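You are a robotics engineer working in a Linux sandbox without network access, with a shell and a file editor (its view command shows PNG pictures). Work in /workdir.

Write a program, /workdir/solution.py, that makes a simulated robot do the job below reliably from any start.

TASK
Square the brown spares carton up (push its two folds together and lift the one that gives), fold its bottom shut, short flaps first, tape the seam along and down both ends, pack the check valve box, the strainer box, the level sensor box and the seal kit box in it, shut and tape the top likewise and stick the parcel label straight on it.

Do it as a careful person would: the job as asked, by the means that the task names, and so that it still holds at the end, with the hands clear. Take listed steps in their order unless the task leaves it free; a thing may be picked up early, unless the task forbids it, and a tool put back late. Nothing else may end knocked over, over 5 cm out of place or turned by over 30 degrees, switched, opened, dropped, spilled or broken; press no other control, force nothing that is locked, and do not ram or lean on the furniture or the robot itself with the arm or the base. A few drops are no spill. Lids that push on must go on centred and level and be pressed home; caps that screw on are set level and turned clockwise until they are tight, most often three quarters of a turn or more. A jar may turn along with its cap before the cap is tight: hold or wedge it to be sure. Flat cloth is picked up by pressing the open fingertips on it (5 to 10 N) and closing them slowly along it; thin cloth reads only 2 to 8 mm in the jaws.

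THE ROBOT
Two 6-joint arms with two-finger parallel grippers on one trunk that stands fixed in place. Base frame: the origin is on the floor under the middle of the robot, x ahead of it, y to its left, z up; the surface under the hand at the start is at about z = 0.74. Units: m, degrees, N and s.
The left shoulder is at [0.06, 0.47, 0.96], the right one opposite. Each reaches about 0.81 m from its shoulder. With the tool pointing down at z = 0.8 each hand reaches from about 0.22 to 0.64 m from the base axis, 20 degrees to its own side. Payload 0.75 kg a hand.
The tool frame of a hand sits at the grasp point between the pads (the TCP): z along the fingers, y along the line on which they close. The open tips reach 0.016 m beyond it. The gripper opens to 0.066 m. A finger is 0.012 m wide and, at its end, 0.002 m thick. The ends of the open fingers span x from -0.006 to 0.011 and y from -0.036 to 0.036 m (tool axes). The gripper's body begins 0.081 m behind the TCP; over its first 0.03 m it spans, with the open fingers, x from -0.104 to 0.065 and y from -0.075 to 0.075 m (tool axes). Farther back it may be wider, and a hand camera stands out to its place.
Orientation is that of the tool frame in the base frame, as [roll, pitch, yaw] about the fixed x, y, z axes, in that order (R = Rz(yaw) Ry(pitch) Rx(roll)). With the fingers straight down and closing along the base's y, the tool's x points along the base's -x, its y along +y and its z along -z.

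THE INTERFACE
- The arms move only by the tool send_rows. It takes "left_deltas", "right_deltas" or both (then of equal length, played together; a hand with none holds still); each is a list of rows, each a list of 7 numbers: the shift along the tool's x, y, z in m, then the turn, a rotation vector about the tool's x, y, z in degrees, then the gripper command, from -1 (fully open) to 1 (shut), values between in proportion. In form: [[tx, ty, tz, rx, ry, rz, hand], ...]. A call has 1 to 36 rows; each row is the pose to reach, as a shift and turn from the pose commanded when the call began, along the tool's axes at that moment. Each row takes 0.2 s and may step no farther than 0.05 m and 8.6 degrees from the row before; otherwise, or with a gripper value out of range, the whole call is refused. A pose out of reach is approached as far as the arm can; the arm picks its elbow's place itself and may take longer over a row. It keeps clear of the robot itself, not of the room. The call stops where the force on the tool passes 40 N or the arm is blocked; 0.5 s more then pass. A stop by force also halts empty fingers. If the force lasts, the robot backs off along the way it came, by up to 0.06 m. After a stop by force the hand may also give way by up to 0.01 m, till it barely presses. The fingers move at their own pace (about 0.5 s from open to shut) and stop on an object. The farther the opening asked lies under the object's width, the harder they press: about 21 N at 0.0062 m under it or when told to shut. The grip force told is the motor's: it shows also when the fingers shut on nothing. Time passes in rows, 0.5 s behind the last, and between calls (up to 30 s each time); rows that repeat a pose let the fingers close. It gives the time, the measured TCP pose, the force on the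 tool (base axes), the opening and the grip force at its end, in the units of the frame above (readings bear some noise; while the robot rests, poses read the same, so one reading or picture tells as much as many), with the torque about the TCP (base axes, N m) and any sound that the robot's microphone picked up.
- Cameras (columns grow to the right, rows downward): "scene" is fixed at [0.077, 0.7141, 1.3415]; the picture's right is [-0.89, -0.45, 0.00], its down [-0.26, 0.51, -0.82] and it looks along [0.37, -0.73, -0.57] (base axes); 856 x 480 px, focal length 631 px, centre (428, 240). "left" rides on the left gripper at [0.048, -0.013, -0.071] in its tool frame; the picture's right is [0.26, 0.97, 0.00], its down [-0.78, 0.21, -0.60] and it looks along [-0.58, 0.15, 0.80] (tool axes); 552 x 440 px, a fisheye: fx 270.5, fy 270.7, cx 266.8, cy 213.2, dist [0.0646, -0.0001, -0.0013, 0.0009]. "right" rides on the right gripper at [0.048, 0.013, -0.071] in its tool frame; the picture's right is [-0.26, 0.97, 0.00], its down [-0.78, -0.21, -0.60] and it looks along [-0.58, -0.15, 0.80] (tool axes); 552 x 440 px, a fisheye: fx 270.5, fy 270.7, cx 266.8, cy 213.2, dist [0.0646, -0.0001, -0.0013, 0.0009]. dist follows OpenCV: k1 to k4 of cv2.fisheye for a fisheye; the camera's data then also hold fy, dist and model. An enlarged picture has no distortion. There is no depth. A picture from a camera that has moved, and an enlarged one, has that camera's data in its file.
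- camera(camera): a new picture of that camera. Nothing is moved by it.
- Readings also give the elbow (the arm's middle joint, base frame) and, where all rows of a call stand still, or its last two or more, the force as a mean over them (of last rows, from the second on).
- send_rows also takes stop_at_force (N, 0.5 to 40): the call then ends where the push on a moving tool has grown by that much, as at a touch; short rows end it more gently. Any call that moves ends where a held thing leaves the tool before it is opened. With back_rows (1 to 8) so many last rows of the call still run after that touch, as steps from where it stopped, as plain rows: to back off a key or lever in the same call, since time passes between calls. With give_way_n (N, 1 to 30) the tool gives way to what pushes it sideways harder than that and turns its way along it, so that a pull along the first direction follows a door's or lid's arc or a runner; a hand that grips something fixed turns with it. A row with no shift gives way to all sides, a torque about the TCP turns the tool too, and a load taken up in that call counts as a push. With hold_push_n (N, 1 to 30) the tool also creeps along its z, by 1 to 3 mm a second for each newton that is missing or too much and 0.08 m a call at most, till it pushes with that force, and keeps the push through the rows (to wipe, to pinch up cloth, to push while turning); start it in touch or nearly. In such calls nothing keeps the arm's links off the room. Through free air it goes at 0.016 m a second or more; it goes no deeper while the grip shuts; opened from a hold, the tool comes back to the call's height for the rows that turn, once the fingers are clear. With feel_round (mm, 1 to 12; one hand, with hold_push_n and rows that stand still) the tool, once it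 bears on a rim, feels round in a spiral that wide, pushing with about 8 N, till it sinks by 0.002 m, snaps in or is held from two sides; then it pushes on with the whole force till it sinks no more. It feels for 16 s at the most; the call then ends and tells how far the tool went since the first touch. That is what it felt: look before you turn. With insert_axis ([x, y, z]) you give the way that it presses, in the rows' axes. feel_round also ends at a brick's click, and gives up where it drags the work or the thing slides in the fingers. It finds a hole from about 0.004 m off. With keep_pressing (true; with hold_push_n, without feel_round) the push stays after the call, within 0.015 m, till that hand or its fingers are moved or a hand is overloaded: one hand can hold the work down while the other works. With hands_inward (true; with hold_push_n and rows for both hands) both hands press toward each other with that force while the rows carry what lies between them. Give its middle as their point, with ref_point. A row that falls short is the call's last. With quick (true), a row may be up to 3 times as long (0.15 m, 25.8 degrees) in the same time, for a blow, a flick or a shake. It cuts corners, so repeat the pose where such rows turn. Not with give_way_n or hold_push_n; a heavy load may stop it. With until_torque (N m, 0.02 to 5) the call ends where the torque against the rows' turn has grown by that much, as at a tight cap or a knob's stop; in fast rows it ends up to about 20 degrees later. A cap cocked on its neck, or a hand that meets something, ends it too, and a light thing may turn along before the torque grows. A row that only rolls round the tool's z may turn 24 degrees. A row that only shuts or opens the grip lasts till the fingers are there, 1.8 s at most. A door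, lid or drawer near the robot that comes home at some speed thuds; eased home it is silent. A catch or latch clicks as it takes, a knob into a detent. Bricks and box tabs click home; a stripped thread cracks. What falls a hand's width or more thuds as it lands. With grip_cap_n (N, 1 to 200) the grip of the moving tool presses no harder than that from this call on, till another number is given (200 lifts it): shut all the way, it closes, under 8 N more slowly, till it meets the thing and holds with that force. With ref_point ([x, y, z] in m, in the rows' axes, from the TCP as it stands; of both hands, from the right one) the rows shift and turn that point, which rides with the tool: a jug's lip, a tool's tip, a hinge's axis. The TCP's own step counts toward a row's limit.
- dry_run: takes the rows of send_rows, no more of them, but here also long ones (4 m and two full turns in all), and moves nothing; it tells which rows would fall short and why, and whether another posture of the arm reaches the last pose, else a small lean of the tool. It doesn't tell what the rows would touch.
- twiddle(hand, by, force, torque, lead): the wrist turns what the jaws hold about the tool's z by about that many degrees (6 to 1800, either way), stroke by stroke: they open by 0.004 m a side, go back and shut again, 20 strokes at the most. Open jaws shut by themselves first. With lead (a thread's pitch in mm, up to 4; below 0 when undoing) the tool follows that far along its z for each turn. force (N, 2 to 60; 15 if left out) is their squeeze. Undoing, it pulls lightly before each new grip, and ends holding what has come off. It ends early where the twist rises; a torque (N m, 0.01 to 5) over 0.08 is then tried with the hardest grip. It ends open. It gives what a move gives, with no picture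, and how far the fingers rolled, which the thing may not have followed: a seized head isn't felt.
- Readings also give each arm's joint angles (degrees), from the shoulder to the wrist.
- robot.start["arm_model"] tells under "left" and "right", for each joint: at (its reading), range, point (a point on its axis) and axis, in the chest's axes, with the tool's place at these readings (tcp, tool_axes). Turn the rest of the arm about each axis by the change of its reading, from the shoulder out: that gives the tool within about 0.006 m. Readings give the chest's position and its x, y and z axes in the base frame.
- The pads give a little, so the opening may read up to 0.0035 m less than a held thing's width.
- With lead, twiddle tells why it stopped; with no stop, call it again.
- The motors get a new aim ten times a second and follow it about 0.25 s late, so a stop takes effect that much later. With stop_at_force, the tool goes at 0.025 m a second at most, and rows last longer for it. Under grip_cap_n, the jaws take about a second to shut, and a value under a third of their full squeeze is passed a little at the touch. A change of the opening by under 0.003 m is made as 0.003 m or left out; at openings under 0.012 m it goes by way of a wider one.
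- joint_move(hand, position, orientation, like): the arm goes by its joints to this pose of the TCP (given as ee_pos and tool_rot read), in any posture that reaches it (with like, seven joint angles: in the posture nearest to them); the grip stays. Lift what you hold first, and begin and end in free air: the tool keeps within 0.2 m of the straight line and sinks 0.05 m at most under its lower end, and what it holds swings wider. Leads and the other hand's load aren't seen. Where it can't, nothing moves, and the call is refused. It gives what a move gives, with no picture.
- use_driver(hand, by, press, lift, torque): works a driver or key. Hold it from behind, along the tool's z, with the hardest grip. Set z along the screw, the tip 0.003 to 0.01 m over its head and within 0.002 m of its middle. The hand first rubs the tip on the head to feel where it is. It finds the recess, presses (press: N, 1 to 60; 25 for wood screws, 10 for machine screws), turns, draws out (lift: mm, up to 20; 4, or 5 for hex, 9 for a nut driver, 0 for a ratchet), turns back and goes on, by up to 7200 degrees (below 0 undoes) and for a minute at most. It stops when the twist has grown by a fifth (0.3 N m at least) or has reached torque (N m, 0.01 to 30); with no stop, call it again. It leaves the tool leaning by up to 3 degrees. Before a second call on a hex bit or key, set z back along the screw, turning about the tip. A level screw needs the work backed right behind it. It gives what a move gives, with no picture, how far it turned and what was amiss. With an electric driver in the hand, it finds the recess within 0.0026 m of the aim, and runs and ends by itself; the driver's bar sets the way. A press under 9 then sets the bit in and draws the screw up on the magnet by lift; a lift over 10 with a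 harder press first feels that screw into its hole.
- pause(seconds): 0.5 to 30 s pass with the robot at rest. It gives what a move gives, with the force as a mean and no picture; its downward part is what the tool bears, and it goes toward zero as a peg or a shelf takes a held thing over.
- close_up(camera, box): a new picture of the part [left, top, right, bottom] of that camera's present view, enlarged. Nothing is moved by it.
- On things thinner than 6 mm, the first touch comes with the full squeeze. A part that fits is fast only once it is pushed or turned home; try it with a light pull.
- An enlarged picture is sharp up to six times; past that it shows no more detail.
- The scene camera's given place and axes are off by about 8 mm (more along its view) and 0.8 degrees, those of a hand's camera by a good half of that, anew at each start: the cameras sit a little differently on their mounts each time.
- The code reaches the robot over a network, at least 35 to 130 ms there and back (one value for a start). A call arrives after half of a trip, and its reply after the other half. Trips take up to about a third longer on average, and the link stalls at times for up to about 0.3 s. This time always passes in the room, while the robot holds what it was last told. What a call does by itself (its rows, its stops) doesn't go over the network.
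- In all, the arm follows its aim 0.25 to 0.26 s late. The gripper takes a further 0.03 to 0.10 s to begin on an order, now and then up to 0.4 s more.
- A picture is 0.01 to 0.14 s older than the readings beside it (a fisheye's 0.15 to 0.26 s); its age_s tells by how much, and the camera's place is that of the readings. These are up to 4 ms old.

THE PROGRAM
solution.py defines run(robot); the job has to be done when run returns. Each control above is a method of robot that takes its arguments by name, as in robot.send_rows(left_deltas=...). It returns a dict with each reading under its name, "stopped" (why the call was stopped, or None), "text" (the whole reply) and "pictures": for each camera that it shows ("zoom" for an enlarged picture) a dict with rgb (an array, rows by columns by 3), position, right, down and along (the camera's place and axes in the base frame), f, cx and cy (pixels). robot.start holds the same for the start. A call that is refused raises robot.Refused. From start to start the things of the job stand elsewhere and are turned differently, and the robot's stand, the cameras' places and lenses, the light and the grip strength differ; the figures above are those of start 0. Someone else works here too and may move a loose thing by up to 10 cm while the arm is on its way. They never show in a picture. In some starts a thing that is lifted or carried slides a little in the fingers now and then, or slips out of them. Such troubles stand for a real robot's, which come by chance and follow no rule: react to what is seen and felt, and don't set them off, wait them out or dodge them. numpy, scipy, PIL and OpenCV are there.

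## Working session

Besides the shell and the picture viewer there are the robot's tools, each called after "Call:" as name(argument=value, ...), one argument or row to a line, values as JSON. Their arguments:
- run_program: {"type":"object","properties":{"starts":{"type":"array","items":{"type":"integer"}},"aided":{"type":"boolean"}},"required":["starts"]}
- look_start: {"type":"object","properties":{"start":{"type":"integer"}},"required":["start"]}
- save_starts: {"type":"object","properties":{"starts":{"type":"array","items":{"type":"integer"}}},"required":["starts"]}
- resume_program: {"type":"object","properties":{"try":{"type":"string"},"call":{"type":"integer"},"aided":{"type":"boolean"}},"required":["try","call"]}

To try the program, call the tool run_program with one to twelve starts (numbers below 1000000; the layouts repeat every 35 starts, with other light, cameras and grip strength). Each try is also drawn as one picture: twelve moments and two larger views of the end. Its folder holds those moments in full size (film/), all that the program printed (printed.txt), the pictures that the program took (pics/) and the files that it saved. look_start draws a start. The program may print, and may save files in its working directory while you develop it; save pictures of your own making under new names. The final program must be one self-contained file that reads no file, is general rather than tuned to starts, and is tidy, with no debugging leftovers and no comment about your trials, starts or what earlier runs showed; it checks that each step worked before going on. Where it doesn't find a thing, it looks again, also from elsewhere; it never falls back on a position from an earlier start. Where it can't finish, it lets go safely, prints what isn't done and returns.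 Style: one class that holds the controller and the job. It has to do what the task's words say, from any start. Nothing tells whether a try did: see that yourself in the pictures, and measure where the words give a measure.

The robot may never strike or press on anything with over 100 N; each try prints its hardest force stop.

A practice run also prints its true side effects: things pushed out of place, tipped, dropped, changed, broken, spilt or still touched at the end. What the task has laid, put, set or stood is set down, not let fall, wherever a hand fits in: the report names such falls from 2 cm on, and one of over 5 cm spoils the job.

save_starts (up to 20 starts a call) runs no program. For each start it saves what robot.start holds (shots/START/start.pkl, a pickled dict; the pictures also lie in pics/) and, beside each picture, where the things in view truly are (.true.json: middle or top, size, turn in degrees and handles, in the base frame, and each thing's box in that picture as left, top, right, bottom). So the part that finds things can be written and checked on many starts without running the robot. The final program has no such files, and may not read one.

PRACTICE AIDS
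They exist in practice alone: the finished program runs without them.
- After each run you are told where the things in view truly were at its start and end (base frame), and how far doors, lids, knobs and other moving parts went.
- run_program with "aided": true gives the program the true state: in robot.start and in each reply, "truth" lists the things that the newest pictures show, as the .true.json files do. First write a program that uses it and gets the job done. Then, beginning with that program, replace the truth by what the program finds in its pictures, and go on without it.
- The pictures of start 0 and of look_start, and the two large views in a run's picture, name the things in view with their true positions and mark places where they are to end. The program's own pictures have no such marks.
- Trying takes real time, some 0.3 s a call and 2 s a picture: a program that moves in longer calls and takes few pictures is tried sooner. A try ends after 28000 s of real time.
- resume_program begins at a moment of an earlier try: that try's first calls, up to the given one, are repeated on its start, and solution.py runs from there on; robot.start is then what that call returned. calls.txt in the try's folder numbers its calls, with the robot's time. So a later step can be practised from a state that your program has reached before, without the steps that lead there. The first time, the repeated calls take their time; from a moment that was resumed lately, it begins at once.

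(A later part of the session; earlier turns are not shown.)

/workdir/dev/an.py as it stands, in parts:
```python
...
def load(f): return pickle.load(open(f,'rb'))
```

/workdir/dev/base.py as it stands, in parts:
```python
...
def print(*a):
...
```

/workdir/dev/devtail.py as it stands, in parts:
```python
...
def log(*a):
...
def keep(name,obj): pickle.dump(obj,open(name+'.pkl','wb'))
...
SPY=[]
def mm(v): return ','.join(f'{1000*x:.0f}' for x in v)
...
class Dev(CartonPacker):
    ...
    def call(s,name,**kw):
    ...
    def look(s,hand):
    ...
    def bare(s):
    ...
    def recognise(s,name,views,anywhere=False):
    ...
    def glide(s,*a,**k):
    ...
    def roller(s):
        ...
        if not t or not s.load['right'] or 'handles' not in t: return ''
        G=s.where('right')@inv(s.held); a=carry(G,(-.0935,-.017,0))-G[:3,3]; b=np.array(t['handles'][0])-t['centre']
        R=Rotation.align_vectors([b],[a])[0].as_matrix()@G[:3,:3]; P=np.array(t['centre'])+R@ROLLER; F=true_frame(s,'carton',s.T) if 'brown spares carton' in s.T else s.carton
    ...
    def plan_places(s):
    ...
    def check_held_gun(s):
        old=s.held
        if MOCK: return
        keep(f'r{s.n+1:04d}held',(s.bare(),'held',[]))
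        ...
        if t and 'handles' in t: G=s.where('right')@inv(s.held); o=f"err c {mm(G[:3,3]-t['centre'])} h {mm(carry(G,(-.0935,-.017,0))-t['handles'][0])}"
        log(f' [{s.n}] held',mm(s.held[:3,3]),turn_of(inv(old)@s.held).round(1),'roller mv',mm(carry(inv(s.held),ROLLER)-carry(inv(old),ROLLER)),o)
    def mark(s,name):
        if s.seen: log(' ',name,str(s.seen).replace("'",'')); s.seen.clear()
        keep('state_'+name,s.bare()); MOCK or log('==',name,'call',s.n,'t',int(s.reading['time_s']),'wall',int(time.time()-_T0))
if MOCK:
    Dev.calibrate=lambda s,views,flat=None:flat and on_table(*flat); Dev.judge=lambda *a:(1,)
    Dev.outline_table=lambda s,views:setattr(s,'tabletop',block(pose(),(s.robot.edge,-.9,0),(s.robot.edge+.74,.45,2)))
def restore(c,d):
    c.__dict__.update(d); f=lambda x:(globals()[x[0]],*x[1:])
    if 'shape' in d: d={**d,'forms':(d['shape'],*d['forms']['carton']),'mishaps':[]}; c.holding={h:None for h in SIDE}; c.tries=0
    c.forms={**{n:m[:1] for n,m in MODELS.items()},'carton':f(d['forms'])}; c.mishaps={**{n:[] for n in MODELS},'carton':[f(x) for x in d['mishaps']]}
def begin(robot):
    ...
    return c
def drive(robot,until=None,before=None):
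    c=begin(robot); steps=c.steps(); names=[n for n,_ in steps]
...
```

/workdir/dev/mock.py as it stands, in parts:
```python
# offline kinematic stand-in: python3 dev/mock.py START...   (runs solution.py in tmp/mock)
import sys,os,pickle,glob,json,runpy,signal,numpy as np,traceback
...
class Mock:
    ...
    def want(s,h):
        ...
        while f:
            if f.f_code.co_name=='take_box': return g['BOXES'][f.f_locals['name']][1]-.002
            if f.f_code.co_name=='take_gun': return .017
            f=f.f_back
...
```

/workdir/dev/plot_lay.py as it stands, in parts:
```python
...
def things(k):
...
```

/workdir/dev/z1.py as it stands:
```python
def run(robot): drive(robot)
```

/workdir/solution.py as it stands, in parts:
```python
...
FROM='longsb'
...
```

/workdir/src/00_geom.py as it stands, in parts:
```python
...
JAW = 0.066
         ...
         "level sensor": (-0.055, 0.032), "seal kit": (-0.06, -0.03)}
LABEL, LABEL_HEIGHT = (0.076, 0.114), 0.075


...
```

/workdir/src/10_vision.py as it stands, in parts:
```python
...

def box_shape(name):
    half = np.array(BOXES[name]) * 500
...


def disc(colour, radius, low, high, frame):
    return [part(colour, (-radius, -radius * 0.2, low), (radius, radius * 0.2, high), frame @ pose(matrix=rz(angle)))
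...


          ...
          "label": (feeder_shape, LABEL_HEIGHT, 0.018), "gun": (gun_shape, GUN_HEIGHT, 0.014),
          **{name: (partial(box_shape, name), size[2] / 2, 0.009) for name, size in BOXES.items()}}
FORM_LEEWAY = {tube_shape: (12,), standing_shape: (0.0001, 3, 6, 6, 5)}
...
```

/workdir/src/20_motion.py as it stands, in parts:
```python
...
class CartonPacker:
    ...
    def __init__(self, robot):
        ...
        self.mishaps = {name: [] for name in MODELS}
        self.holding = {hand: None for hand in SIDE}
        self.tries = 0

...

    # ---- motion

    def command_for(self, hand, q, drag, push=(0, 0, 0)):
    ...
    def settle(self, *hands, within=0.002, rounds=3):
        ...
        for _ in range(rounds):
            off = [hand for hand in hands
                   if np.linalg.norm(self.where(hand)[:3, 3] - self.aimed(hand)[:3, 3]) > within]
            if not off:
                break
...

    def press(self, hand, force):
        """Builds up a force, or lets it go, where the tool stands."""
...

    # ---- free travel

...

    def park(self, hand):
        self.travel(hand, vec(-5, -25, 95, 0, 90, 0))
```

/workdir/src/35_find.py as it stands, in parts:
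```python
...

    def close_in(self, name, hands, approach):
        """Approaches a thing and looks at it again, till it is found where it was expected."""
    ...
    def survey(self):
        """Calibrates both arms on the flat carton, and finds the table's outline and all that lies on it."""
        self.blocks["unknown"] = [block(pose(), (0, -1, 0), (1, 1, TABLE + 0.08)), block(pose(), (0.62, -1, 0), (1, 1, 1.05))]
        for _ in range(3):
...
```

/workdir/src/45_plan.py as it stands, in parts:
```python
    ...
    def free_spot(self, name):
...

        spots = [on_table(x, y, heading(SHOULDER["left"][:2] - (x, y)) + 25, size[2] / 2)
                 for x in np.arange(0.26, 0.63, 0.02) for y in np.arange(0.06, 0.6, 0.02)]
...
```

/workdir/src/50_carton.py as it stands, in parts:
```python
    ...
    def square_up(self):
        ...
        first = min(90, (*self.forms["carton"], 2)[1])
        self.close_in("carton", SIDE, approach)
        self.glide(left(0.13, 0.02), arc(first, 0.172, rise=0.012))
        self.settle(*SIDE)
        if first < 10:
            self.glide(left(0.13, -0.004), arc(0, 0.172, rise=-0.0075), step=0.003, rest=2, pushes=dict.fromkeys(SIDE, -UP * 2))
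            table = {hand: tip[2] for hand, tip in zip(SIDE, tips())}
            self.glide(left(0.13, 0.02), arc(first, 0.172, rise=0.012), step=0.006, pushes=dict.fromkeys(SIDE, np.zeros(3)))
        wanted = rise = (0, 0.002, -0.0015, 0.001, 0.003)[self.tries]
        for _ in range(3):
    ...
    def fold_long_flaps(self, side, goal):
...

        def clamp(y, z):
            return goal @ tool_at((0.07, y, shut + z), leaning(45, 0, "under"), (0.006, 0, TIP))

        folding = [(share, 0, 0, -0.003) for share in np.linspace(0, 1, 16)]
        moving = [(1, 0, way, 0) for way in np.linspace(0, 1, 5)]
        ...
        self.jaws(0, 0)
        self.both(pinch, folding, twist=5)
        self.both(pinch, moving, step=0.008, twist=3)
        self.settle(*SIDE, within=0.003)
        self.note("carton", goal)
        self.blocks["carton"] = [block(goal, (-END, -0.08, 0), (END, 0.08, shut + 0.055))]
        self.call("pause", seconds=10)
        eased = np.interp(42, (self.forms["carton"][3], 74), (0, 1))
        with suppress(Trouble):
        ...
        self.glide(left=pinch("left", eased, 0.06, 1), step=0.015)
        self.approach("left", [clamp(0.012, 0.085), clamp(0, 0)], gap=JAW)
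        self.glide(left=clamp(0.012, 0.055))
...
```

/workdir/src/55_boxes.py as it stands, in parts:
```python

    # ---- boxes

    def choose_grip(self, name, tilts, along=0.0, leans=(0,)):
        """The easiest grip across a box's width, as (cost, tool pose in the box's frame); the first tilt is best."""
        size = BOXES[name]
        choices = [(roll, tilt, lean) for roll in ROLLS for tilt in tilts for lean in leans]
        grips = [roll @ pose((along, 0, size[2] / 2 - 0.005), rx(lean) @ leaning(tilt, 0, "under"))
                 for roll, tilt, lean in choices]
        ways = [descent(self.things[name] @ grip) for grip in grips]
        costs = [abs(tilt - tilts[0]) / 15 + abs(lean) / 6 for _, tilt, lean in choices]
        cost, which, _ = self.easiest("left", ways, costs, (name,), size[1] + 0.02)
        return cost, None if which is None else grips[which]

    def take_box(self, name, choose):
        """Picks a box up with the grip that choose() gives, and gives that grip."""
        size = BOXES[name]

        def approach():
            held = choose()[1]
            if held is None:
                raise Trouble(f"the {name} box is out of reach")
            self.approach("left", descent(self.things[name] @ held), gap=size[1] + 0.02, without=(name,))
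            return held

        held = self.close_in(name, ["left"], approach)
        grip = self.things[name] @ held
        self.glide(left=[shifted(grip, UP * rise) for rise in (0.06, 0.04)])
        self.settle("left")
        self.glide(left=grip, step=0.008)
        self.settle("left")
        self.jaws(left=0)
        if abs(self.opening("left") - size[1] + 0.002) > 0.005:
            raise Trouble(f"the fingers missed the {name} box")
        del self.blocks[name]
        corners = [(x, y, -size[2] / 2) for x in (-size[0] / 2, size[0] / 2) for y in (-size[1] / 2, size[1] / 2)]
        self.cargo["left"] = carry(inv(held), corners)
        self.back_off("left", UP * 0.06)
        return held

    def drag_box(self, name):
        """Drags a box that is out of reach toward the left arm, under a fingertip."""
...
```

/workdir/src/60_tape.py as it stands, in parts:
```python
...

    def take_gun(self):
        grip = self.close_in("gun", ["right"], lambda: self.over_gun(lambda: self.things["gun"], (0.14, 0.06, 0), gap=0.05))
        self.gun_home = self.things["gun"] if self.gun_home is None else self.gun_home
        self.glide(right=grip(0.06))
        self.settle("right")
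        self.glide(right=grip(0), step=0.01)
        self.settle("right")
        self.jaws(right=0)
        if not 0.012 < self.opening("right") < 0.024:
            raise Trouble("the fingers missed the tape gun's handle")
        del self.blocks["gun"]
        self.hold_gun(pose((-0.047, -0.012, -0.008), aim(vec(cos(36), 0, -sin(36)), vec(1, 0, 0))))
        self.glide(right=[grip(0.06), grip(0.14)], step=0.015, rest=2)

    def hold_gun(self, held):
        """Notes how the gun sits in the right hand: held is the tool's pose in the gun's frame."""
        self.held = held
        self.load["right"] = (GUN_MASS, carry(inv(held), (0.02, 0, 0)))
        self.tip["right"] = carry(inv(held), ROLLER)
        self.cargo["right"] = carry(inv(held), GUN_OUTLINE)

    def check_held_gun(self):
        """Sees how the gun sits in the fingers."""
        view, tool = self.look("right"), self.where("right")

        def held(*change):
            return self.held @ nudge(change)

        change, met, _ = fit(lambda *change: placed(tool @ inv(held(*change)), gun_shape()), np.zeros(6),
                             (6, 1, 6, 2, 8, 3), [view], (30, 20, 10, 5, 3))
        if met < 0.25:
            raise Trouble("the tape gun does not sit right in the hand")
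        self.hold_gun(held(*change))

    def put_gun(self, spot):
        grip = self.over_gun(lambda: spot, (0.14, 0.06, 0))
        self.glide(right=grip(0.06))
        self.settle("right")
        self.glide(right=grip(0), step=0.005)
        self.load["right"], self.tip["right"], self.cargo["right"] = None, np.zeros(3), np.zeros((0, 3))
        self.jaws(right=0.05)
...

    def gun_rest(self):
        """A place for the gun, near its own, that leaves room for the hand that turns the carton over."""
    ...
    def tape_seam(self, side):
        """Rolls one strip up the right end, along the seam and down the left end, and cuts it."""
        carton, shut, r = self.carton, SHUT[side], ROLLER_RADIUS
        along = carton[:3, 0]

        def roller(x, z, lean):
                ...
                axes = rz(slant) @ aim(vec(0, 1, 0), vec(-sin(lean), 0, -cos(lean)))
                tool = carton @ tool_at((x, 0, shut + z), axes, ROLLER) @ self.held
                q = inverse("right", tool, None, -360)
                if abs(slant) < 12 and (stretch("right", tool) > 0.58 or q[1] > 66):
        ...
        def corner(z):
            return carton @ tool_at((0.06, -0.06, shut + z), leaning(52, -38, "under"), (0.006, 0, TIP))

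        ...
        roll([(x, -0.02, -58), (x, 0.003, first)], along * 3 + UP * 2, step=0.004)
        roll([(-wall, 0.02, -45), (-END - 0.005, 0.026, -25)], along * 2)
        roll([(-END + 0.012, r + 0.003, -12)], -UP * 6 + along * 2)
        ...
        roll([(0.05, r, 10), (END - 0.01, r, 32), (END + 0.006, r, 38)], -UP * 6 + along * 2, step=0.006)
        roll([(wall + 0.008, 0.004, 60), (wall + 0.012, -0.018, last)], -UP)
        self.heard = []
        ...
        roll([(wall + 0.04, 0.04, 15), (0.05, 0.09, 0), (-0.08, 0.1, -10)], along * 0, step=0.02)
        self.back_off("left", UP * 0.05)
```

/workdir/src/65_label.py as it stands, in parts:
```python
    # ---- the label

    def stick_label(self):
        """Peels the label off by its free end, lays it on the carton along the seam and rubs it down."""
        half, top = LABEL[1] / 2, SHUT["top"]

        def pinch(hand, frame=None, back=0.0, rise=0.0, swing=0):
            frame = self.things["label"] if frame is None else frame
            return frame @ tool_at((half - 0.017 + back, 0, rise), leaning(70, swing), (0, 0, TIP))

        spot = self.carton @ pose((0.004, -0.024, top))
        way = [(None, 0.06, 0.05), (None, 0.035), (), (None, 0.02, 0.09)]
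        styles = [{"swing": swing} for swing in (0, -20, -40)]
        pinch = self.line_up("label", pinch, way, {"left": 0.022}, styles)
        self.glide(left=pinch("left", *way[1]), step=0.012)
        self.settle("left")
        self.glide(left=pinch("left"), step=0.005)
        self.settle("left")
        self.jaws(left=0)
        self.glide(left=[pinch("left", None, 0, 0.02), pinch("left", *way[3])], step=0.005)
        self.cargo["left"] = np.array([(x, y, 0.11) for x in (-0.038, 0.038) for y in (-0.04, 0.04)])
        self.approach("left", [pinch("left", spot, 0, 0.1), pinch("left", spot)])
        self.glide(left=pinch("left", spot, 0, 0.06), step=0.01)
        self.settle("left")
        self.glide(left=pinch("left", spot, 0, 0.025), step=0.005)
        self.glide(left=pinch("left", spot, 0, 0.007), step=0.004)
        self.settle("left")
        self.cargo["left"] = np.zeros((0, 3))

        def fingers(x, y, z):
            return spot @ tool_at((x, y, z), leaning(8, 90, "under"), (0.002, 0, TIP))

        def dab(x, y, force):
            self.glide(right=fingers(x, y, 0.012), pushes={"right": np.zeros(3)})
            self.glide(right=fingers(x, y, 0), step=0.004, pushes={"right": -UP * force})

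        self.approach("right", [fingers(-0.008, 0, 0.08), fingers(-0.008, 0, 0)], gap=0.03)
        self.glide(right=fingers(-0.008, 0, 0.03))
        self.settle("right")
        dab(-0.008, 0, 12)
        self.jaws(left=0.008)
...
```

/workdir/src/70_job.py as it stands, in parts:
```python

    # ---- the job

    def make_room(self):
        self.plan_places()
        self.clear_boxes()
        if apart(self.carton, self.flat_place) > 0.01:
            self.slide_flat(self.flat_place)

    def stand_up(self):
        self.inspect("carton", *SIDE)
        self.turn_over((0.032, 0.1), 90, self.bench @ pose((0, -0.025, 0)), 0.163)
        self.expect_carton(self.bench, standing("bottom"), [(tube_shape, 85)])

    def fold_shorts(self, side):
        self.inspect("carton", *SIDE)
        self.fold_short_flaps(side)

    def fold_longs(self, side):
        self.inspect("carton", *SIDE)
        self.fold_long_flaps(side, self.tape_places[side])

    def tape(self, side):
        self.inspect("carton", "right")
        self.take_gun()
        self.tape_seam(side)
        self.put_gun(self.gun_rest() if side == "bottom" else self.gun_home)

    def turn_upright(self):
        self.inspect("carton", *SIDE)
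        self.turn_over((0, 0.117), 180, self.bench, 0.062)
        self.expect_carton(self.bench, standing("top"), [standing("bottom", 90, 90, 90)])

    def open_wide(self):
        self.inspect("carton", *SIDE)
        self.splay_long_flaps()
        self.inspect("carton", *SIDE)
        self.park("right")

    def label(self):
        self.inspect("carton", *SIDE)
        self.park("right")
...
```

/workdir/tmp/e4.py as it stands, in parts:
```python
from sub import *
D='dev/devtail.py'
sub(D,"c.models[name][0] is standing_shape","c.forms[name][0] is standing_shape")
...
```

View /workdir/tmp/m.png

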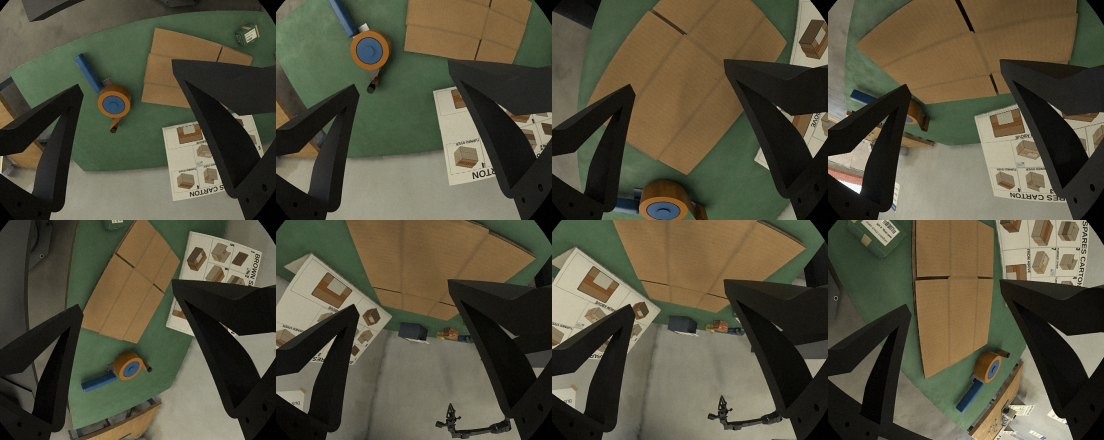

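```bash
cd /workdir && cp -r src old/src_0500 && cat > tmp/e5.py <<'EOF'
from sub import *
# ---- geometry / vision: boxes may lie on another face; their frame lies on the table
sub('00',"LABEL, LABEL_HEIGHT = (0.076, 0.114), 0.075\n","LABEL, LABEL_HEIGHT, LABEL_SPOT = (0.076, 0.114), 0.075, (0.004, -0.024)\nTRIES = 6\n")
cut('10',"def box_shape(name):","def disc(",'''def box_shape(name, roll=0):
    """A box that lies upright, or is rolled onto another face."""
    half = np.array(BOXES[name]) * 500
    x, y, z = half
    body, *prints = {"check valve": ["green", ("white", -24, -14.5, 20, 14.5), ("cream", 25, -y, 31, y)],
                     "strainer": ["orange"],
                     "level sensor": ["navy", ("dark", -x, -y, -5, y)],
                     "seal kit": ["yellow", ("white", -26, -20.5, 26, -7), ("orange", -17, 2, 17, 9)]}[name]
    frame = pose((0, 0, (y if roll == 90 else z) / 1000), rx(roll))
    return [part(body, -half, half, frame)] + [
        part(colour, (a, b, z), (c, d, z + 0.2), frame) for colour, a, b, c, d in prints]


''')
sub('10',"**{name: (partial(box_shape, name), size[2] / 2, 0.009) for name, size in BOXES.items()}}","**{name: (partial(box_shape, name), 0, 0.009) for name in BOXES}}")

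# ---- motion
sub('20',"""        self.holding = {hand: None for hand in SIDE}
""","""        self.holding, self.held = dict.fromkeys(SIDE), dict.fromkeys(SIDE)
""")
sub('20',"""    # ---- motion
""",'''    def lag(self, *hands):
        """How far the tools are held back from their aims, at most."""
        return max(np.linalg.norm((self.where(hand) - self.aimed(hand))[:3, 3]) for hand in hands)

    def hold(self, hand, name, held, points):
        """Notes what a hand holds: held is the tool's pose in the thing's frame, and points are its outline."""
        self.holding[hand], self.held[hand], self.cargo[hand] = name, held, carry(inv(held), points)
        self.blocks.pop(name, None)

    def unload(self, hand):
        self.holding[hand], self.load[hand], self.tip[hand], self.cargo[hand] = None, None, np.zeros(3), np.zeros((0, 3))

    # ---- motion
''')
sub('20',"""            off = [hand for hand in hands
                   if np.linalg.norm(self.where(hand)[:3, 3] - self.aimed(hand)[:3, 3]) > within]
""","""            off = [hand for hand in hands if self.lag(hand) > within]
""")
cut('20',"    def press(self, hand, force):","    # ---- free travel","")
sub('20',"""    def park(self, hand):
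        self.travel(hand, vec(-5, -25, 95, 0, 90, 0))
""",'''    def withdraw(self, hand):
        """Takes a hand back along its fingers, and then up till it is clear of everything."""
        self.back_off(hand, UP * 0.015 - self.aimed(hand)[:3, 2] * (0 if self.holding[hand] else 0.04))
        for _ in range(6):
            if self.room(hand, self.goal[hand], ("stand",))[:-1].min() < 0.015:
                self.back_off(hand, UP * 0.035 + unit(SHOULDER[hand] - self.aimed(hand)[:3, 3]) * 0.008)

    def park(self, hand):
        self.travel(hand, vec(-5, -25, 95, 0, 90, 0))
''')

# ---- finding
sub('35','''    def close_in(self, name, hands, approach):''','''    def confirm(self, name, hand):
        """A last look at a thing from close by."""
        expected, seen = self.things[name], self.recognise(name, [self.look(hand)])
        if apart(expected, self.things[name]) > 0.015 or not (seen or self.tries):
            raise Trouble(f"the {name} is no longer where it was")

    def close_in(self, name, hands, approach):''')
sub('35',"""        self.blocks["unknown"] = [""","""        self.blocks["unknown"] = [""")

# ---- plan
sub('45',"""        size = BOXES[name]
        others = self.obstacles((name, "table", "stand"))""","""        size = self.size(name)
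        others = self.obstacles((name, "table", "stand"))""")
sub('45',"heading(SHOULDER[\"left\"][:2] - (x, y)) + 25, size[2] / 2)","heading(SHOULDER[\"left\"][:2] - (x, y)) + 25)")

# ---- boxes
open('/workdir/src/55_boxes.py','w').write('''    # ---- boxes

    def size(self, name):
        """Length, width and height of a box as it lies."""
        frame, half, _ = built(self.forms[name])[0]
        return 2 * np.abs(frame[:3, :3] @ half)

    def footprint(self, name):
        length, width, _ = self.size(name)
        return outline(-length / 2, length / 2, width / 2, 0)

    def choose_grip(self, name, tilts, along=0.0, leans=(0,)):
        """The easiest grip across a box's width, as (cost, tool pose in the box's frame); the first tilt is best."""
        _, width, height = self.size(name)
        choices = [(roll, tilt, lean) for roll in ROLLS for tilt in tilts for lean in leans]
        grips = [roll @ pose((along, 0, height - 0.005), rx(lean) @ leaning(tilt, 0, "under"))
                 for roll, tilt, lean in choices]
        ways = [descent(self.things[name] @ grip) for grip in grips]
        costs = [abs(tilt - tilts[0]) / 15 + abs(lean) / 6 for _, tilt, lean in choices]
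        cost, which, _ = self.easiest("left", ways, costs, (name,), width + 0.02)
        return cost, None if which is None else grips[which]

    def take_box(self, name, choose):
        """Picks a box up with the grip that choose() gives."""

        def approach():
            held = choose()[1]
            if held is None:
                raise Trouble(f"the {name} box is out of reach")
            self.approach("left", descent(self.things[name] @ held), gap=self.size(name)[1] + 0.02, without=(name,))
            return held

        held = self.close_in(name, ["left"], approach)
        grip, width = self.things[name] @ held, self.size(name)[1]
        self.glide(left=[shifted(grip, UP * rise) for rise in (0.06, 0.035)])
        self.settle("left")
        self.confirm(name, "left")
        self.glide(left=grip, step=0.008)
        self.settle("left")
        self.mishaps[name] = [(partial(box_shape, name, roll),) for roll in (0, 90, 180)]
        if self.lag("left") > 0.009:
            raise Trouble(f"the fingers do not get round the {name} box")
        self.jaws(left=0)
        if abs(self.opening("left") - width + 0.002) > 0.005:
            raise Trouble(f"the fingers missed the {name} box")
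        self.hold("left", name, held, self.footprint(name))
        self.back_off("left", UP * 0.06)

    def release_box(self, name, room):
        """Opens the jaws a little wider than the box, once it is felt to be still held and in its place."""
        width = self.size(name)[1]
        if self.opening("left") < width / 2 or self.lag("left") > 0.015:
            raise Trouble(f"the {name} box did not get to its place")
        self.jaws(left=width + room)
        self.unload("left")

    def put_box(self):
        """Puts the held box on a free spot, turned so that it is easy to pack from there."""
        name, held = self.holding["left"], self.held["left"]
        spot = self.free_spot(name)
        spots = [spot @ pose(matrix=rz(angle)) @ roll for angle in (0, 15, -15) for roll in ROLLS]
        spot = spots[self.approach("left", *[[shifted(spot @ held, UP * 0.07), spot @ held] for spot in spots], without=())]
        self.glide(left=shifted(spot @ held, UP * 0.025))
        self.settle("left")
        self.glide(left=shifted(spot @ held, UP * 0.001), step=0.005)
        self.release_box(name, 0.018)
        self.note(name, spot)
        self.back_off("left", UP * 0.07)

    def drag_box(self, name):
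        """Drags a box that is out of reach toward the left arm, under a fingertip."""
        height, others = self.size(name)[2], self.obstacles((name, "table"))
        toward = heading(SHOULDER["left"] - self.things[name][:3, 3])
        ring = carry(self.things[name], self.footprint(name) + UP * height / 2)

        def cost(swing):
            way = [ring + rz(toward + swing)[:, 0] * far for far in (0.02, 0.045, 0.07)]
            return max(0, 0.012 - distances(others, np.vstack(way)).min()) / 0.005 - cos(swing)

        pull = rz(toward + min(range(-70, 71, 10), key=cost))[:, 0]

        def finger(hand, rise, far=0.0, tilt=55, swing=0):
            box = self.things[name]
            spot = carry(box, (0.012 * np.sign(box[:3, 0] @ pull), 0, height))
            return tool_at(spot + UP * rise + pull * far, leaning(tilt, toward + swing), (0, 0, TIP))

        styles = [{"tilt": tilt, "swing": swing} for swing in (0, -25, 25) for tilt in (45, 58, 33)]
        finger = self.line_up(name, finger, [(0.07, 0.03), (0,), (0, 0.07)], {"left": 0}, styles)
        self.glide(left=finger("left", 0.015))
        self.settle("left")
        self.glide(left=finger("left", 0), step=0.003, pushes={"left": -UP * 4})
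        self.glide(left=finger("left", 0, 0.07), step=0.005)
        self.back_off("left", UP * 0.06)
        self.note(name, shifted(self.things[name], pull * 0.07))

    def move_box(self, name):
        choose = partial(self.choose_grip, name, (15, 0, 28, 40, 50), leans=(0, 12, -12))
        for _ in range(3):
            if choose()[0] > 9:
                self.drag_box(name)
                self.inspect(name, "left")
        self.take_box(name, choose)
        self.put_box()

    def in_the_way(self, name):
        return distances(self.work_area(), carry(self.things[name], self.footprint(name) + UP * 0.01)).min() < 0

    def clear_boxes(self):
        """Moves the boxes that lie where the carton is worked on, or that could not be packed from where they lie."""
        for name in sorted(BOXES, key=lambda name: np.linalg.norm(self.things[name][:3, 3] - SHOULDER["left"])):
            if self.in_the_way(name) or self.packing_grip(name)[0] > 4:
                self.move_box(name)

    @staticmethod
    def packing_style(name):
        """The hand's tilt and its place along the box, so that it fits between the short flaps."""
        return (31, 0.012) if SLOTS[name][0] < 0 else (15, -0.014)

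    def packing_grip(self, name):
        tilt, along = self.packing_style(name)
        return self.choose_grip(name, (tilt, tilt - 9, tilt + 9), along)

    def pack(self, name):
        if self.tries:
            self.inspect(name, "left")
        if self.packing_grip(name)[0] > 6:
            self.move_box(name)
        self.take_box(name, partial(self.packing_grip, name))
        (tilt, along), (x, y) = self.packing_style(name), SLOTS[name]
        grip = pose((along, 0, self.size(name)[2] - 0.005), leaning(tilt, 0, "under"))

        def slot(rise, share=1.0):
            high = max(0, rise - 0.11) / 0.08
            axes = ry(16 * high) @ rx(11 * np.sign(y) * (1 - high))
            return self.carton @ pose((x, y * share, 0.033 + rise), axes) @ pose((0, 0, -0.017)) @ grip

        self.approach("left", [slot(0.19), slot(0.11), slot(0)])
        self.glide(left=slot(0.11))
        self.settle("left")
        self.glide(left=slot(0.04), step=0.01)
        self.settle("left")
        self.glide(left=slot(0), step=0.005)
        self.release_box(name, 0.007)
        del self.things[name]
        self.glide(left=[slot(0.04, 0.85), slot(0.11, 0.7), slot(0.19, 0.6)], step=0.012)

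    def in_carton(self, name, views):
        """Whether pictures show a fair patch of a box's colour inside the carton."""
        length, width, height = BOXES[name]
        cells = carry(self.carton, grid((-0.105, -0.07), (0.105, 0.07), 0.004) + UP * (height + 0.005))
        colour = COLOUR[box_shape(name)[0][2]]
        shown = np.any([likeness(tints_at(view, project(view, cells[None]))[0], colour) > 0.7 for view in views], 0)
        return shown.sum() * 0.004 ** 2 > 0.25 * length * width

''')

# ---- gun
cut('60',"    def take_gun(self):","    def gun_rest(self):",'''    def take_gun(self):
        grip = self.close_in("gun", ["right"], lambda: self.over_gun(lambda: self.things["gun"], (0.14, 0.06, 0), gap=0.05))
        self.glide(right=grip(0.06))
        self.settle("right")
        self.glide(right=grip(0), step=0.01)
        self.settle("right")
        self.jaws(right=0)
        if not 0.012 < self.opening("right") < 0.024:
            raise Trouble("the fingers missed the tape gun's handle")
        self.gun_home = self.things["gun"] if self.gun_home is None else self.gun_home
        self.hold_gun(pose((-0.047, -0.012, -0.008), aim(vec(cos(36), 0, -sin(36)), vec(1, 0, 0))))
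        self.glide(right=[grip(0.06), grip(0.14)], step=0.015, rest=2)

    def hold_gun(self, held):
        self.hold("right", "gun", held, GUN_OUTLINE)
        self.load["right"] = (GUN_MASS, carry(inv(held), (0.02, 0, 0)))
        self.tip["right"] = carry(inv(held), ROLLER)

    def check_held_gun(self):
        """Sees how the gun sits in the fingers."""
        view, tool = self.look("right"), self.where("right")

        def held(*change):
            return self.held["right"] @ nudge(change)

        change, met, _ = fit(lambda *change: placed(tool @ inv(held(*change)), gun_shape()), np.zeros(6),
                             (6, 1, 6, 2, 8, 3), [view], (30, 20, 10, 5, 3))
        if met < 0.25:
            raise Trouble("the tape gun does not sit right in the hand")
        self.hold_gun(held(*change))

    def put_gun(self):
        """Lays the gun back in its place, or a little aside while the carton has still to be turned over."""
        spot = self.gun_home if self.side_up() == "top" else self.gun_rest()
        grip = self.over_gun(lambda: spot, (0.14, 0.06, 0))
        self.glide(right=grip(0.06))
        self.settle("right")
        self.glide(right=grip(0), step=0.005)
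        self.unload("right")
        self.jaws(right=0.05)
        self.note("gun", spot)
        self.glide(right=[grip(0.06), grip(0.14)], step=0.012)

''')
sub('60',"axes, ROLLER) @ self.held\n","axes, ROLLER) @ self.held[\"right\"]\n")
cut('60',"        roll([(-wall, 0.02, -45)","        roll([(wall + 0.008, 0.004, 60)",'''        roll([(-wall, 0.02, -45), (-END - 0.005, 0.026, -22), (-END + 0.01, 0.024, 0)], along)
        roll([(-END + 0.016, r - 0.005, 2)], -UP * 6 + along)
        roll([(-0.02, r - 0.005, 2)], -UP * 6 + along * 2, step=0.006)
        touch = carry(inv(carton) @ self.where("right"), self.tip["right"])[2] - r
        level += np.clip(touch - level, -0.01, 0.01)
        self.back_off("left", UP * 0.02)
        self.glide(left=[corner(0.025), corner(0.005)], gaps={"left": 0})
        self.glide(left=corner(0), step=0.002, pushes={"left": -UP * 12})
        roll([(0.06, r - 0.004, 10), (END - 0.01, r, 32), (END + 0.006, r + 0.003, 38)], -UP * 6 + along * 2, step=0.006)
''')
sub('60',"""        carton, shut, r = self.carton, SHUT[side], ROLLER_RADIUS
""","""        carton, level, r = self.carton, SHUT[side], ROLLER_RADIUS
""")
sub('60',"tool_at((x, 0, shut + z), axes, ROLLER)","tool_at((x, 0, level + z), axes, ROLLER)")
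sub('60',"tool_at((0.06, -0.06, shut + z)","tool_at((0.06, -0.06, SHUT[side] + z)")
sub('60',"""        self.back_off("left", UP * 0.05)
""",'''        self.back_off("left", UP * 0.05)

    def tape_seen(self, views, points):
        """The share of these points of the carton's middle plane that pictures show tape at, or right beside."""
        points = carry(self.carton, np.asarray(points)[:, None] + [(0, y, 0) for y in (-0.012, -0.006, 0.006, 0.012)])
        shown = np.any([likeness(tints_at(view, project(view, points)), COLOUR["tape"]) > 0.5 for view in views], 0)
        return shown.any(1).mean()

    def is_taped(self, side):
        """Whether the flaps are down, with tape along the seam and down both ends."""
        shut, views = SHUT[side], self.inspect("carton", *SIDE)
        if min(self.flaps(side)[:2]) < 80:
            return False
        shares = [self.tape_seen(views, [(x, 0, shut) for x in np.linspace(-0.1, 0.1, 21)])]
        for hand, s in SIDE.items():
            view = self.look_at(hand, carry(self.carton, (s * END, 0, shut - 0.03)), 0.2,
                                yaw_of(self.carton) + OWN_END[hand] - 25 * (hand == "right"), (25, 10))
            shares.append(self.tape_seen([view], [(s * END, 0, shut - depth) for depth in np.linspace(0.01, 0.035, 11)]))
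        return min(shares) > 0.9
''')

# ---- label
open('/workdir/src/65_label.py','w').write('''
    # ---- the label

    def peel_label(self):
        """Peels the label off its feeder by the free end."""

        def pinch(hand, back=0.0, rise=0.0, swing=0):
            return self.things["label"] @ tool_at((LABEL[1] / 2 - 0.017 + back, 0, rise), leaning(70, swing), (0, 0, TIP))

        way = [(0.06, 0.05), (0.035,), (), (0, 0.02), (0.02, 0.09)]
        pinch = self.line_up("label", pinch, way, {"left": 0.022}, [{"swing": swing} for swing in (0, -20, -40)])
        self.glide(left=pinch("left", *way[1]), step=0.012)
        self.settle("left")
        self.glide(left=pinch("left"), step=0.005)
        self.settle("left")
        self.jaws(left=0)
        self.glide(left=[pinch("left", *station) for station in way[3:]], step=0.005)
        self.hold("left", "peeled label", inv(self.things["label"]) @ pinch("left"),
                  [(-LABEL[1] / 2, y, z) for y in (-0.038, 0.038) for z in (-0.06, 0.02)])

    def stick_label(self):
        """Lays the label on the carton along the seam, pins it down, lets go of it and presses it on."""
        if not self.holding["left"]:
            self.park("right")
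            self.peel_label()
        spot = self.carton @ pose((*LABEL_SPOT, SHUT["top"]))

        def pinch(rise, back=0.0):
            return spot @ pose((back, 0, rise)) @ self.held["left"]

        def fingers(x, y, z):
            return spot @ tool_at((x, y, z), leaning(8, 90, "under"), (0.002, 0, TIP))

        def dab(x, y, force):
            self.glide(right=fingers(x, y, 0.012), pushes={"right": np.zeros(3)})
            self.glide(right=fingers(x, y, 0), step=0.004, pushes={"right": -UP * force})

        self.approach("left", [pinch(0.1), pinch(0)])
        self.glide(left=pinch(0.06), step=0.01)
        self.settle("left")
        self.glide(left=pinch(0.025), step=0.005)
        self.glide(left=pinch(0.007), step=0.004)
        self.settle("left")
        self.unload("left")
        self.approach("right", [fingers(-0.008, 0, 0.08), fingers(-0.008, 0, 0)], gap=0.03)
        self.glide(right=fingers(-0.008, 0, 0.03))
        self.settle("right")
        dab(-0.008, 0, 12)
        self.jaws(left=0.008)
        self.glide(left=[pinch(0.006, 0.03), pinch(0.01, 0.06)], step=0.004)
        self.glide(left=pinch(0.08, 0.1))
        for x, y in ((0.031, 0), (0.031, 0.023), (-0.031, 0.023), (-0.031, -0.023), (0.031, -0.023)):
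            self.back_off("right", UP * 0.015)
            dab(x, y, 7)
        self.back_off("right", UP * 0.06)

    def is_labelled(self):
        """Whether the label lies on the carton's top. Tells if it is askew, as that cannot be mended."""
        if self.holding["left"]:
            return False
        views = self.inspect("carton", *SIDE)

        def label(x, y, yaw):
            return placed(self.carton @ pose((x, y, SHUT["top"]), rz(yaw)), label_shape())

        values, met, _ = fit(label, (*LABEL_SPOT, 0), (0.02, 0.02, 8), views, (24, 12, 6, 3))
        if met > 0.4 and abs(values[2]) > 7:
            print(f"Not done as asked: the label is askew by {abs(values[2]):.0f} degrees.")
        return met > 0.4
''')

# ---- carton
sub('50',"""        self.close_in("carton", SIDE, approach)
        self.glide(left(0.13, 0.02), arc(first, 0.172, rise=0.012))
""","""        self.close_in("carton", SIDE, approach)
        if first < 10 and apart(self.carton, self.flat_place) > 0.05:
            raise Trouble("the carton is not where there is room to square it")
        self.glide(left(0.13, 0.02), arc(first, 0.172, rise=0.012))
""")
sub('50',"(0, 0.002, -0.0015, 0.001, 0.003)[self.tries]","(0, 0.002, -0.0015, 0.001, 0.003)[self.tries % 5]")
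cut('50',"        def clamp(y, z):","        folding = [(share","")
sub('50',"""        self.both(pinch, folding, twist=5)
""","""        self.both(pinch, folding, twist=5)
        if self.lag(*SIDE) > 0.025:
            self.both(pinch, folding[::-1], twist=5)
            raise Trouble("the long flaps jam on the short ones")
""")
cut('50',"""        self.approach("left", [clamp(0.012, 0.085)""",None,'''        self.straddle_seam(side)
        self.jaws(right=0.012)
        self.glide(right=[pinch("right", 0.95, 0.05, 1), pinch("right", 0.95, 0.09, 1, 0.04)], step=0.012)
        self.press_seam(side)

    def clamp(self, side, y, z):
        return self.carton @ tool_at((0.07, y, SHUT[side] + z), leaning(45, 0, "under"), (0.006, 0, TIP))

    def straddle_seam(self, side):
        """Sets one fingertip of the left hand on each long flap."""
        clamp = partial(self.clamp, side)
        self.approach("left", [clamp(0.012, 0.085), clamp(0, 0)], gap=JAW)
        self.glide(left=clamp(0.012, 0.055))
        self.settle("left")
        self.glide(left=[clamp(0.012, 0.038), clamp(0.005, 0.027), clamp(0, 0.017)], step=0.006, rest=2,
                   gaps={"left": [JAW, JAW, 0.055]}, pushes={"left": -UP * 6})

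    def press_seam(self, side):
        self.glide(left=self.clamp(side, 0, 0), step=0.004, rest=2, gaps={"left": [0.055, 0.046]}, pushes={"left": -UP * 17})
        self.expect_carton(self.carton, standing(side, 90, 90, 90), [standing(side, 50, 50, 88)])

''')
sub('50',"""        self.blocks["carton"] = [block(goal, (-END, -0.08, 0), (END, 0.08, shut + 0.055))]
""","""        self.blocks["carton"] = [block(goal, (-END, -0.08, 0), (END, 0.08, shut + 0.055))]
        self.mishaps["carton"] = [standing(side, 50, 50, 88)]
""")

open('/workdir/src/70_job.py','w').write('''
    # ---- the job

    def side_up(self):
        shape, *values = self.forms["carton"]
        return min(SHUT, key=lambda side: abs(SHUT[side] - values[0])) if shape is standing_shape else None

    def flaps(self, side):
        """How far the near, the far and the short flaps of a side were last seen to be folded in."""
        if self.side_up() != side:
            raise Trouble(f"the carton does not stand with its {side} up")
        return self.forms["carton"][3:]

    def open_tube(self):
        if self.forms["carton"][0] is flat_shape:
            self.plan_places()
            self.clear_boxes()
            if apart(self.carton, self.flat_place) > 0.01:
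                self.slide_flat(self.flat_place)
        self.square_up()

    def is_square(self):
        self.inspect("carton", *SIDE)
        return self.forms["carton"][0] is tube_shape and self.forms["carton"][1] > 76

    def stand_up(self):
        if self.tries and not self.is_square():
            self.open_tube()
            if not self.is_square():
                raise Trouble("the carton does not stay square")
        self.mishaps["carton"] = [standing("bottom"), (tube_shape, 55)]
        self.turn_over((0.032, 0.1), 90, self.bench @ pose((0, -0.025, 0)), 0.163)
        self.expect_carton(self.bench, standing("bottom"), [(tube_shape, 85), (tube_shape, 55)])

    def stands(self):
        self.inspect("carton", *SIDE)
        return self.side_up() == "bottom"

    def shorts_are_in(self, side):
        self.inspect("carton", *SIDE)
        return self.flaps(side)[2] > 76

    def shut_and_tape(self, side):
        longs = self.flaps(side)[:2]
        if self.tries and max(longs) < 30:
            self.fold_short_flaps(side)
        if min(longs) < 80:
            self.fold_long_flaps(side, self.tape_places[side])
        else:
            self.straddle_seam(side)
            self.press_seam(side)
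        self.inspect("carton", "right")
        if min(self.flaps(side)[:2]) < 80:
            raise Trouble("the long flaps are not held down")
        self.take_gun()
        self.tape_seam(side)
        self.put_gun()

    def turn_upright(self):
        self.flaps("bottom")
        self.turn_over((0, 0.117), 180, self.bench, 0.062)
        self.expect_carton(self.bench, standing("top"))

    def is_upright(self):
        """The open top looks much like the shut bottom, but for the tape."""
        views = self.inspect("carton", *SIDE)
        taped = self.tape_seen(views, [(x, 0, SHUT["bottom"]) for x in np.linspace(-0.1, 0.1, 21)]) > 0.6
        if taped or self.side_up() != "top":
            self.expect_carton(self.carton, standing("bottom", 90, 90, 90) if taped else standing("top"))
            self.recognise("carton", views)
        return not taped

    def is_wide_open(self):
        self.inspect("carton", *SIDE)
        return max(self.flaps("top")[:2]) < -28

    def pack_boxes(self):
        self.park("right")
        for name in BOXES:
            if name in self.things:
                self.pack(name)

    def is_packed(self):
        """Looks for the boxes in the carton, and on the table for any that is not seen there."""
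        views = self.inspect("carton", *SIDE)
        for name in BOXES:
            if self.in_carton(name, views):
                self.things.pop(name, None)
                self.blocks.pop(name, None)
            elif name not in self.things:
                self.recognise(name, self.overview(SIDE), anywhere=True)
        return not self.things.keys() & BOXES

    def tidy_up(self):
        if apart(self.things["gun"], self.gun_home) > 0.03:
            self.take_gun()
            self.put_gun()

    def is_tidy(self):
        self.inspect("gun", "right")
        return apart(self.things["gun"], self.gun_home) <= 0.03

    def steps(self):
        """What each step is for, how it is done and how it is checked."""

        def closing(side):
            return [(f"fold the {side}'s short flaps", partial(self.fold_short_flaps, side), partial(self.shorts_are_in, side)),
                    (f"shut and tape the {side}", partial(self.shut_and_tape, side), partial(self.is_taped, side))]

        return [("find the things", self.survey, lambda: "unknown" not in self.blocks),
                ("square the carton up", self.open_tube, self.is_square),
                ("stand it bottom up", self.stand_up, self.stands),
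                *closing("bottom"),
                ("turn it upright", self.turn_upright, self.is_upright),
                ("open it wide", self.splay_long_flaps, self.is_wide_open),
                ("pack the boxes", self.pack_boxes, self.is_packed),
                *closing("top"),
                ("put the tape gun back", self.tidy_up, self.is_tidy),
                ("stick the label on", self.stick_label, self.is_labelled)]

    def let_go(self):
        """After a trouble: takes the hands clear, and sets down what they still hold."""
        for hand in ("right", "left"):
            name = self.holding[hand]
            if name in MODELS and self.opening(hand) < 0.008:
                self.note(name, on_table(*place_of(self.where(hand) @ inv(self.held[hand])), MODELS[name][1]))
                self.unload(hand)
            with suppress(Trouble, self.robot.Refused):
                if not self.holding[hand] and self.gap[hand] < 0.01:
                    self.jaws(**{hand: min(JAW, self.opening(hand) + 0.012)})
                self.withdraw(hand)
        for hand, put in (("right", self.put_gun), ("left", self.put_box)):
            with suppress(Trouble, self.robot.Refused):
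                if self.holding[hand] in MODELS:
                    put()

    def attempt(self, step, check):
        """Does a step till it is seen to have worked, and tells whether it did."""
        for self.tries in range(TRIES):
            for action in (step, check):
                try:
                    if action() and action is check:
                        return True
                except (Trouble, self.robot.Refused) as trouble:
                    print(f"Trouble: {trouble}.")
                    self.let_go()
        return False

    def work(self):
        steps = self.steps()
        while steps and self.attempt(*steps[0][1:]):
            del steps[0]
        if steps:
            self.let_go()
        for hand in SIDE:
            with suppress(Trouble, self.robot.Refused):
                self.park(hand)
        print("Not done: " + ", ".join(step[0] for step in steps) + "." if steps else "All steps are done.")
''')
open('/workdir/src/99_run.py','w').write('''

def run(robot):
    CartonPacker(robot).work()
''')

D='dev/devtail.py'
sub(D,"old=s.held\n","old=s.held['right']\n")
sub(D,"inv(s.held)","inv(s.held['right'])",0)
sub(D,"mm(s.held[:3,3]),turn_of(inv(old)@s.held)","mm(s.held['right'][:3,3]),turn_of(inv(old)@s.held['right'])")
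sub(D,"c.holding={h:None for h in SIDE}; c.tries=0","c.holding={h:None for h in SIDE}; c.held=dict(c.holding); c.tries=0; c.things={n:on_table(*place_of(F)) if n in BOXES else F for n,F in c.things.items()}")
sub(D,"    def mark(s,name):","""    def tape_seen(s,views,points):
        r=super().tape_seen(views,points); MOCK or log(f' [{s.n}] tape {r:.2f}'); return r if not MOCK else 1-(sys._getframe(1).f_code.co_name=='is_upright')
    def in_carton(s,name,views):
        if MOCK: return True
        keep(f'r{s.n:04d}in',(s.bare(),name,[{k:x for k,x in v.items() if k not in('tints','shown')} for v in views]))
        r=super().in_carton(name,views); log(f' [{s.n}] in {name[:5]} {r}'); return r
    def is_labelled(s): return MOCK or super().is_labelled()
    def let_go(s):
        e=sys.exc_info()
        if MOCK and e[1]: raise e[1]
        if e[1]: log(' TROUBLE',s.n,str(e[1])[:70],[f'{f.name[:8]}{f.lineno}' for f in traceback.extract_tb(e[2])][1:4])
        super().let_go()
    def mark(s,name):""")
cut(D,"def drive(",None,'''NAMES='survey square stand shortsb tapeb flip splay pack shortst tapet tidy label'.split()
def drive(robot,until=None,before=None):
    c=begin(robot); steps=list(zip(NAMES,c.steps()))
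    try:
        for name,(_,step,check) in steps[NAMES.index(FROM)+1 if FROM else 0:]:
            if before: before(c,name)
            if not c.attempt(step,check): raise RuntimeError('gave up')
            c.mark(name)
            if name==until: return c
        for h in SIDE: c.park(h)
    except Exception as e:
        if MOCK: raise
        log('FAILED',name,repr(e),[f'{f.name}{f.lineno}' for f in traceback.extract_tb(sys.exc_info()[2])][1:]); c.mark('failed')
    return c
''')
sub(D,"""MOCK or log('==',name,'call',s.n,""","""MOCK or log('==',name,'tries',s.tries+1,'call',s.n,""")
sub(D,"Dev.judge=lambda *a:(1,)","Dev.judge=lambda *a:(1,); Dev.lag=lambda s,*h:CartonPacker.lag(s,*h)*(sys._getframe(1).f_code.co_name=='settle')")
sub('dev/mock.py',"g['BOXES'][f.f_locals['name']][1]-.002","g['BOXES'][f.f_locals['name']][1]-.002\n            if f.f_code.co_name in('pack','put_box'): return .04")
EOF
PYTHONPATH=. python3 tmp/e5.py && ./mk dev/z1.py && ./mockall "0 2 4" "8 11 33"
```

```text
0 ok t=1111
2 ok t=1104
4 ok t=1066
8 ok t=1082
11 ok t=1085
33 ok t=1161

 0 places [(0.31, -0.12, 105), (0.33, -0.11, 93), (0.36, -0.05, 100)] edge 0.19 tapet {r stand tape_sea: -13} label {l label peel_lab: -13} 
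 2 places [(0.38, -0.16, 112), (0.36, -0.09, 93), (0.36, -0.05, 100)] edge 0.27 tapet {r stand tape_sea: -13} label {l label peel_lab: -13} 
 4 places [(0.5, -0.11, 69), (0.36, -0.09, 93), (0.36, -0.05, 100)] edge 0.265 tapet {r stand tape_sea: -13} label {l label peel_lab: -13} 
 8 places [(0.45, -0.1, 75), (0.36, -0.09, 93), (0.36, -0.05, 100)] edge 0.22 tapet {r stand tape_sea: -13} label {l label peel_lab: -14} 
 11 places [(0.36, -0.05, 101), (0.38, -0.09, 93), (0.36, -0.05, 100)] edge 0.27 tapet {r stand tape_sea: -13} label {l label peel_lab: -13} 
 33 places [(0.4, -0.14, 81), (0.32, -0.12, 93), (0.36, -0.05, 100)] edge 0.22 tapet {r stand tape_sea: -13} label {l label peel_lab: -14} 
```

```bash
cd /workdir && cat > dev/z3.py <<'EOF'
SPY.append(lambda tag: tag[:4] in('slid','squa','turn','spla','fold','tape','stic','pack','drag','stra','pres','peel'))
def run(robot): drive(robot)
EOF
cat > dev/z5.py <<'EOF'
SPY.append(lambda tag: tag[:4] in('slid','squa','turn','spla','fold','tape','stic','pack','drag','stra','pres','peel'))
def before(c,name):
    if name=='square':
        with suppress(Trouble):
            c.look_at('right',carry(c.things['leaflet'],(.07,0,.13)),.3,tilts=(45,30,55)); log('leaflet',c.n); c.call('close_up',camera='right',box=[60,60,490,380]); c.park('right')
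def run(robot): drive(robot,before=before)
EOF
./mk dev/z5.py && ./mockall "14" "21"
```

```text
14 ok t=1116
21 ok t=1080

 14 leaflet 40 places [(0.42, -0.18, 92), (0.38, -0.09, 93), (0.36, -0.05, 100)] edge 0.22 tapet {r stand tape_sea: -13} label {l label peel_lab: -13} 
 21 leaflet 42 places [(0.49, -0.06, 89), (0.33, -0.08, 93), (0.36, -0.05, 100)] edge 0.22 tapet {r stand tape_sea: -13} label {l label peel_lab: -13} 
```

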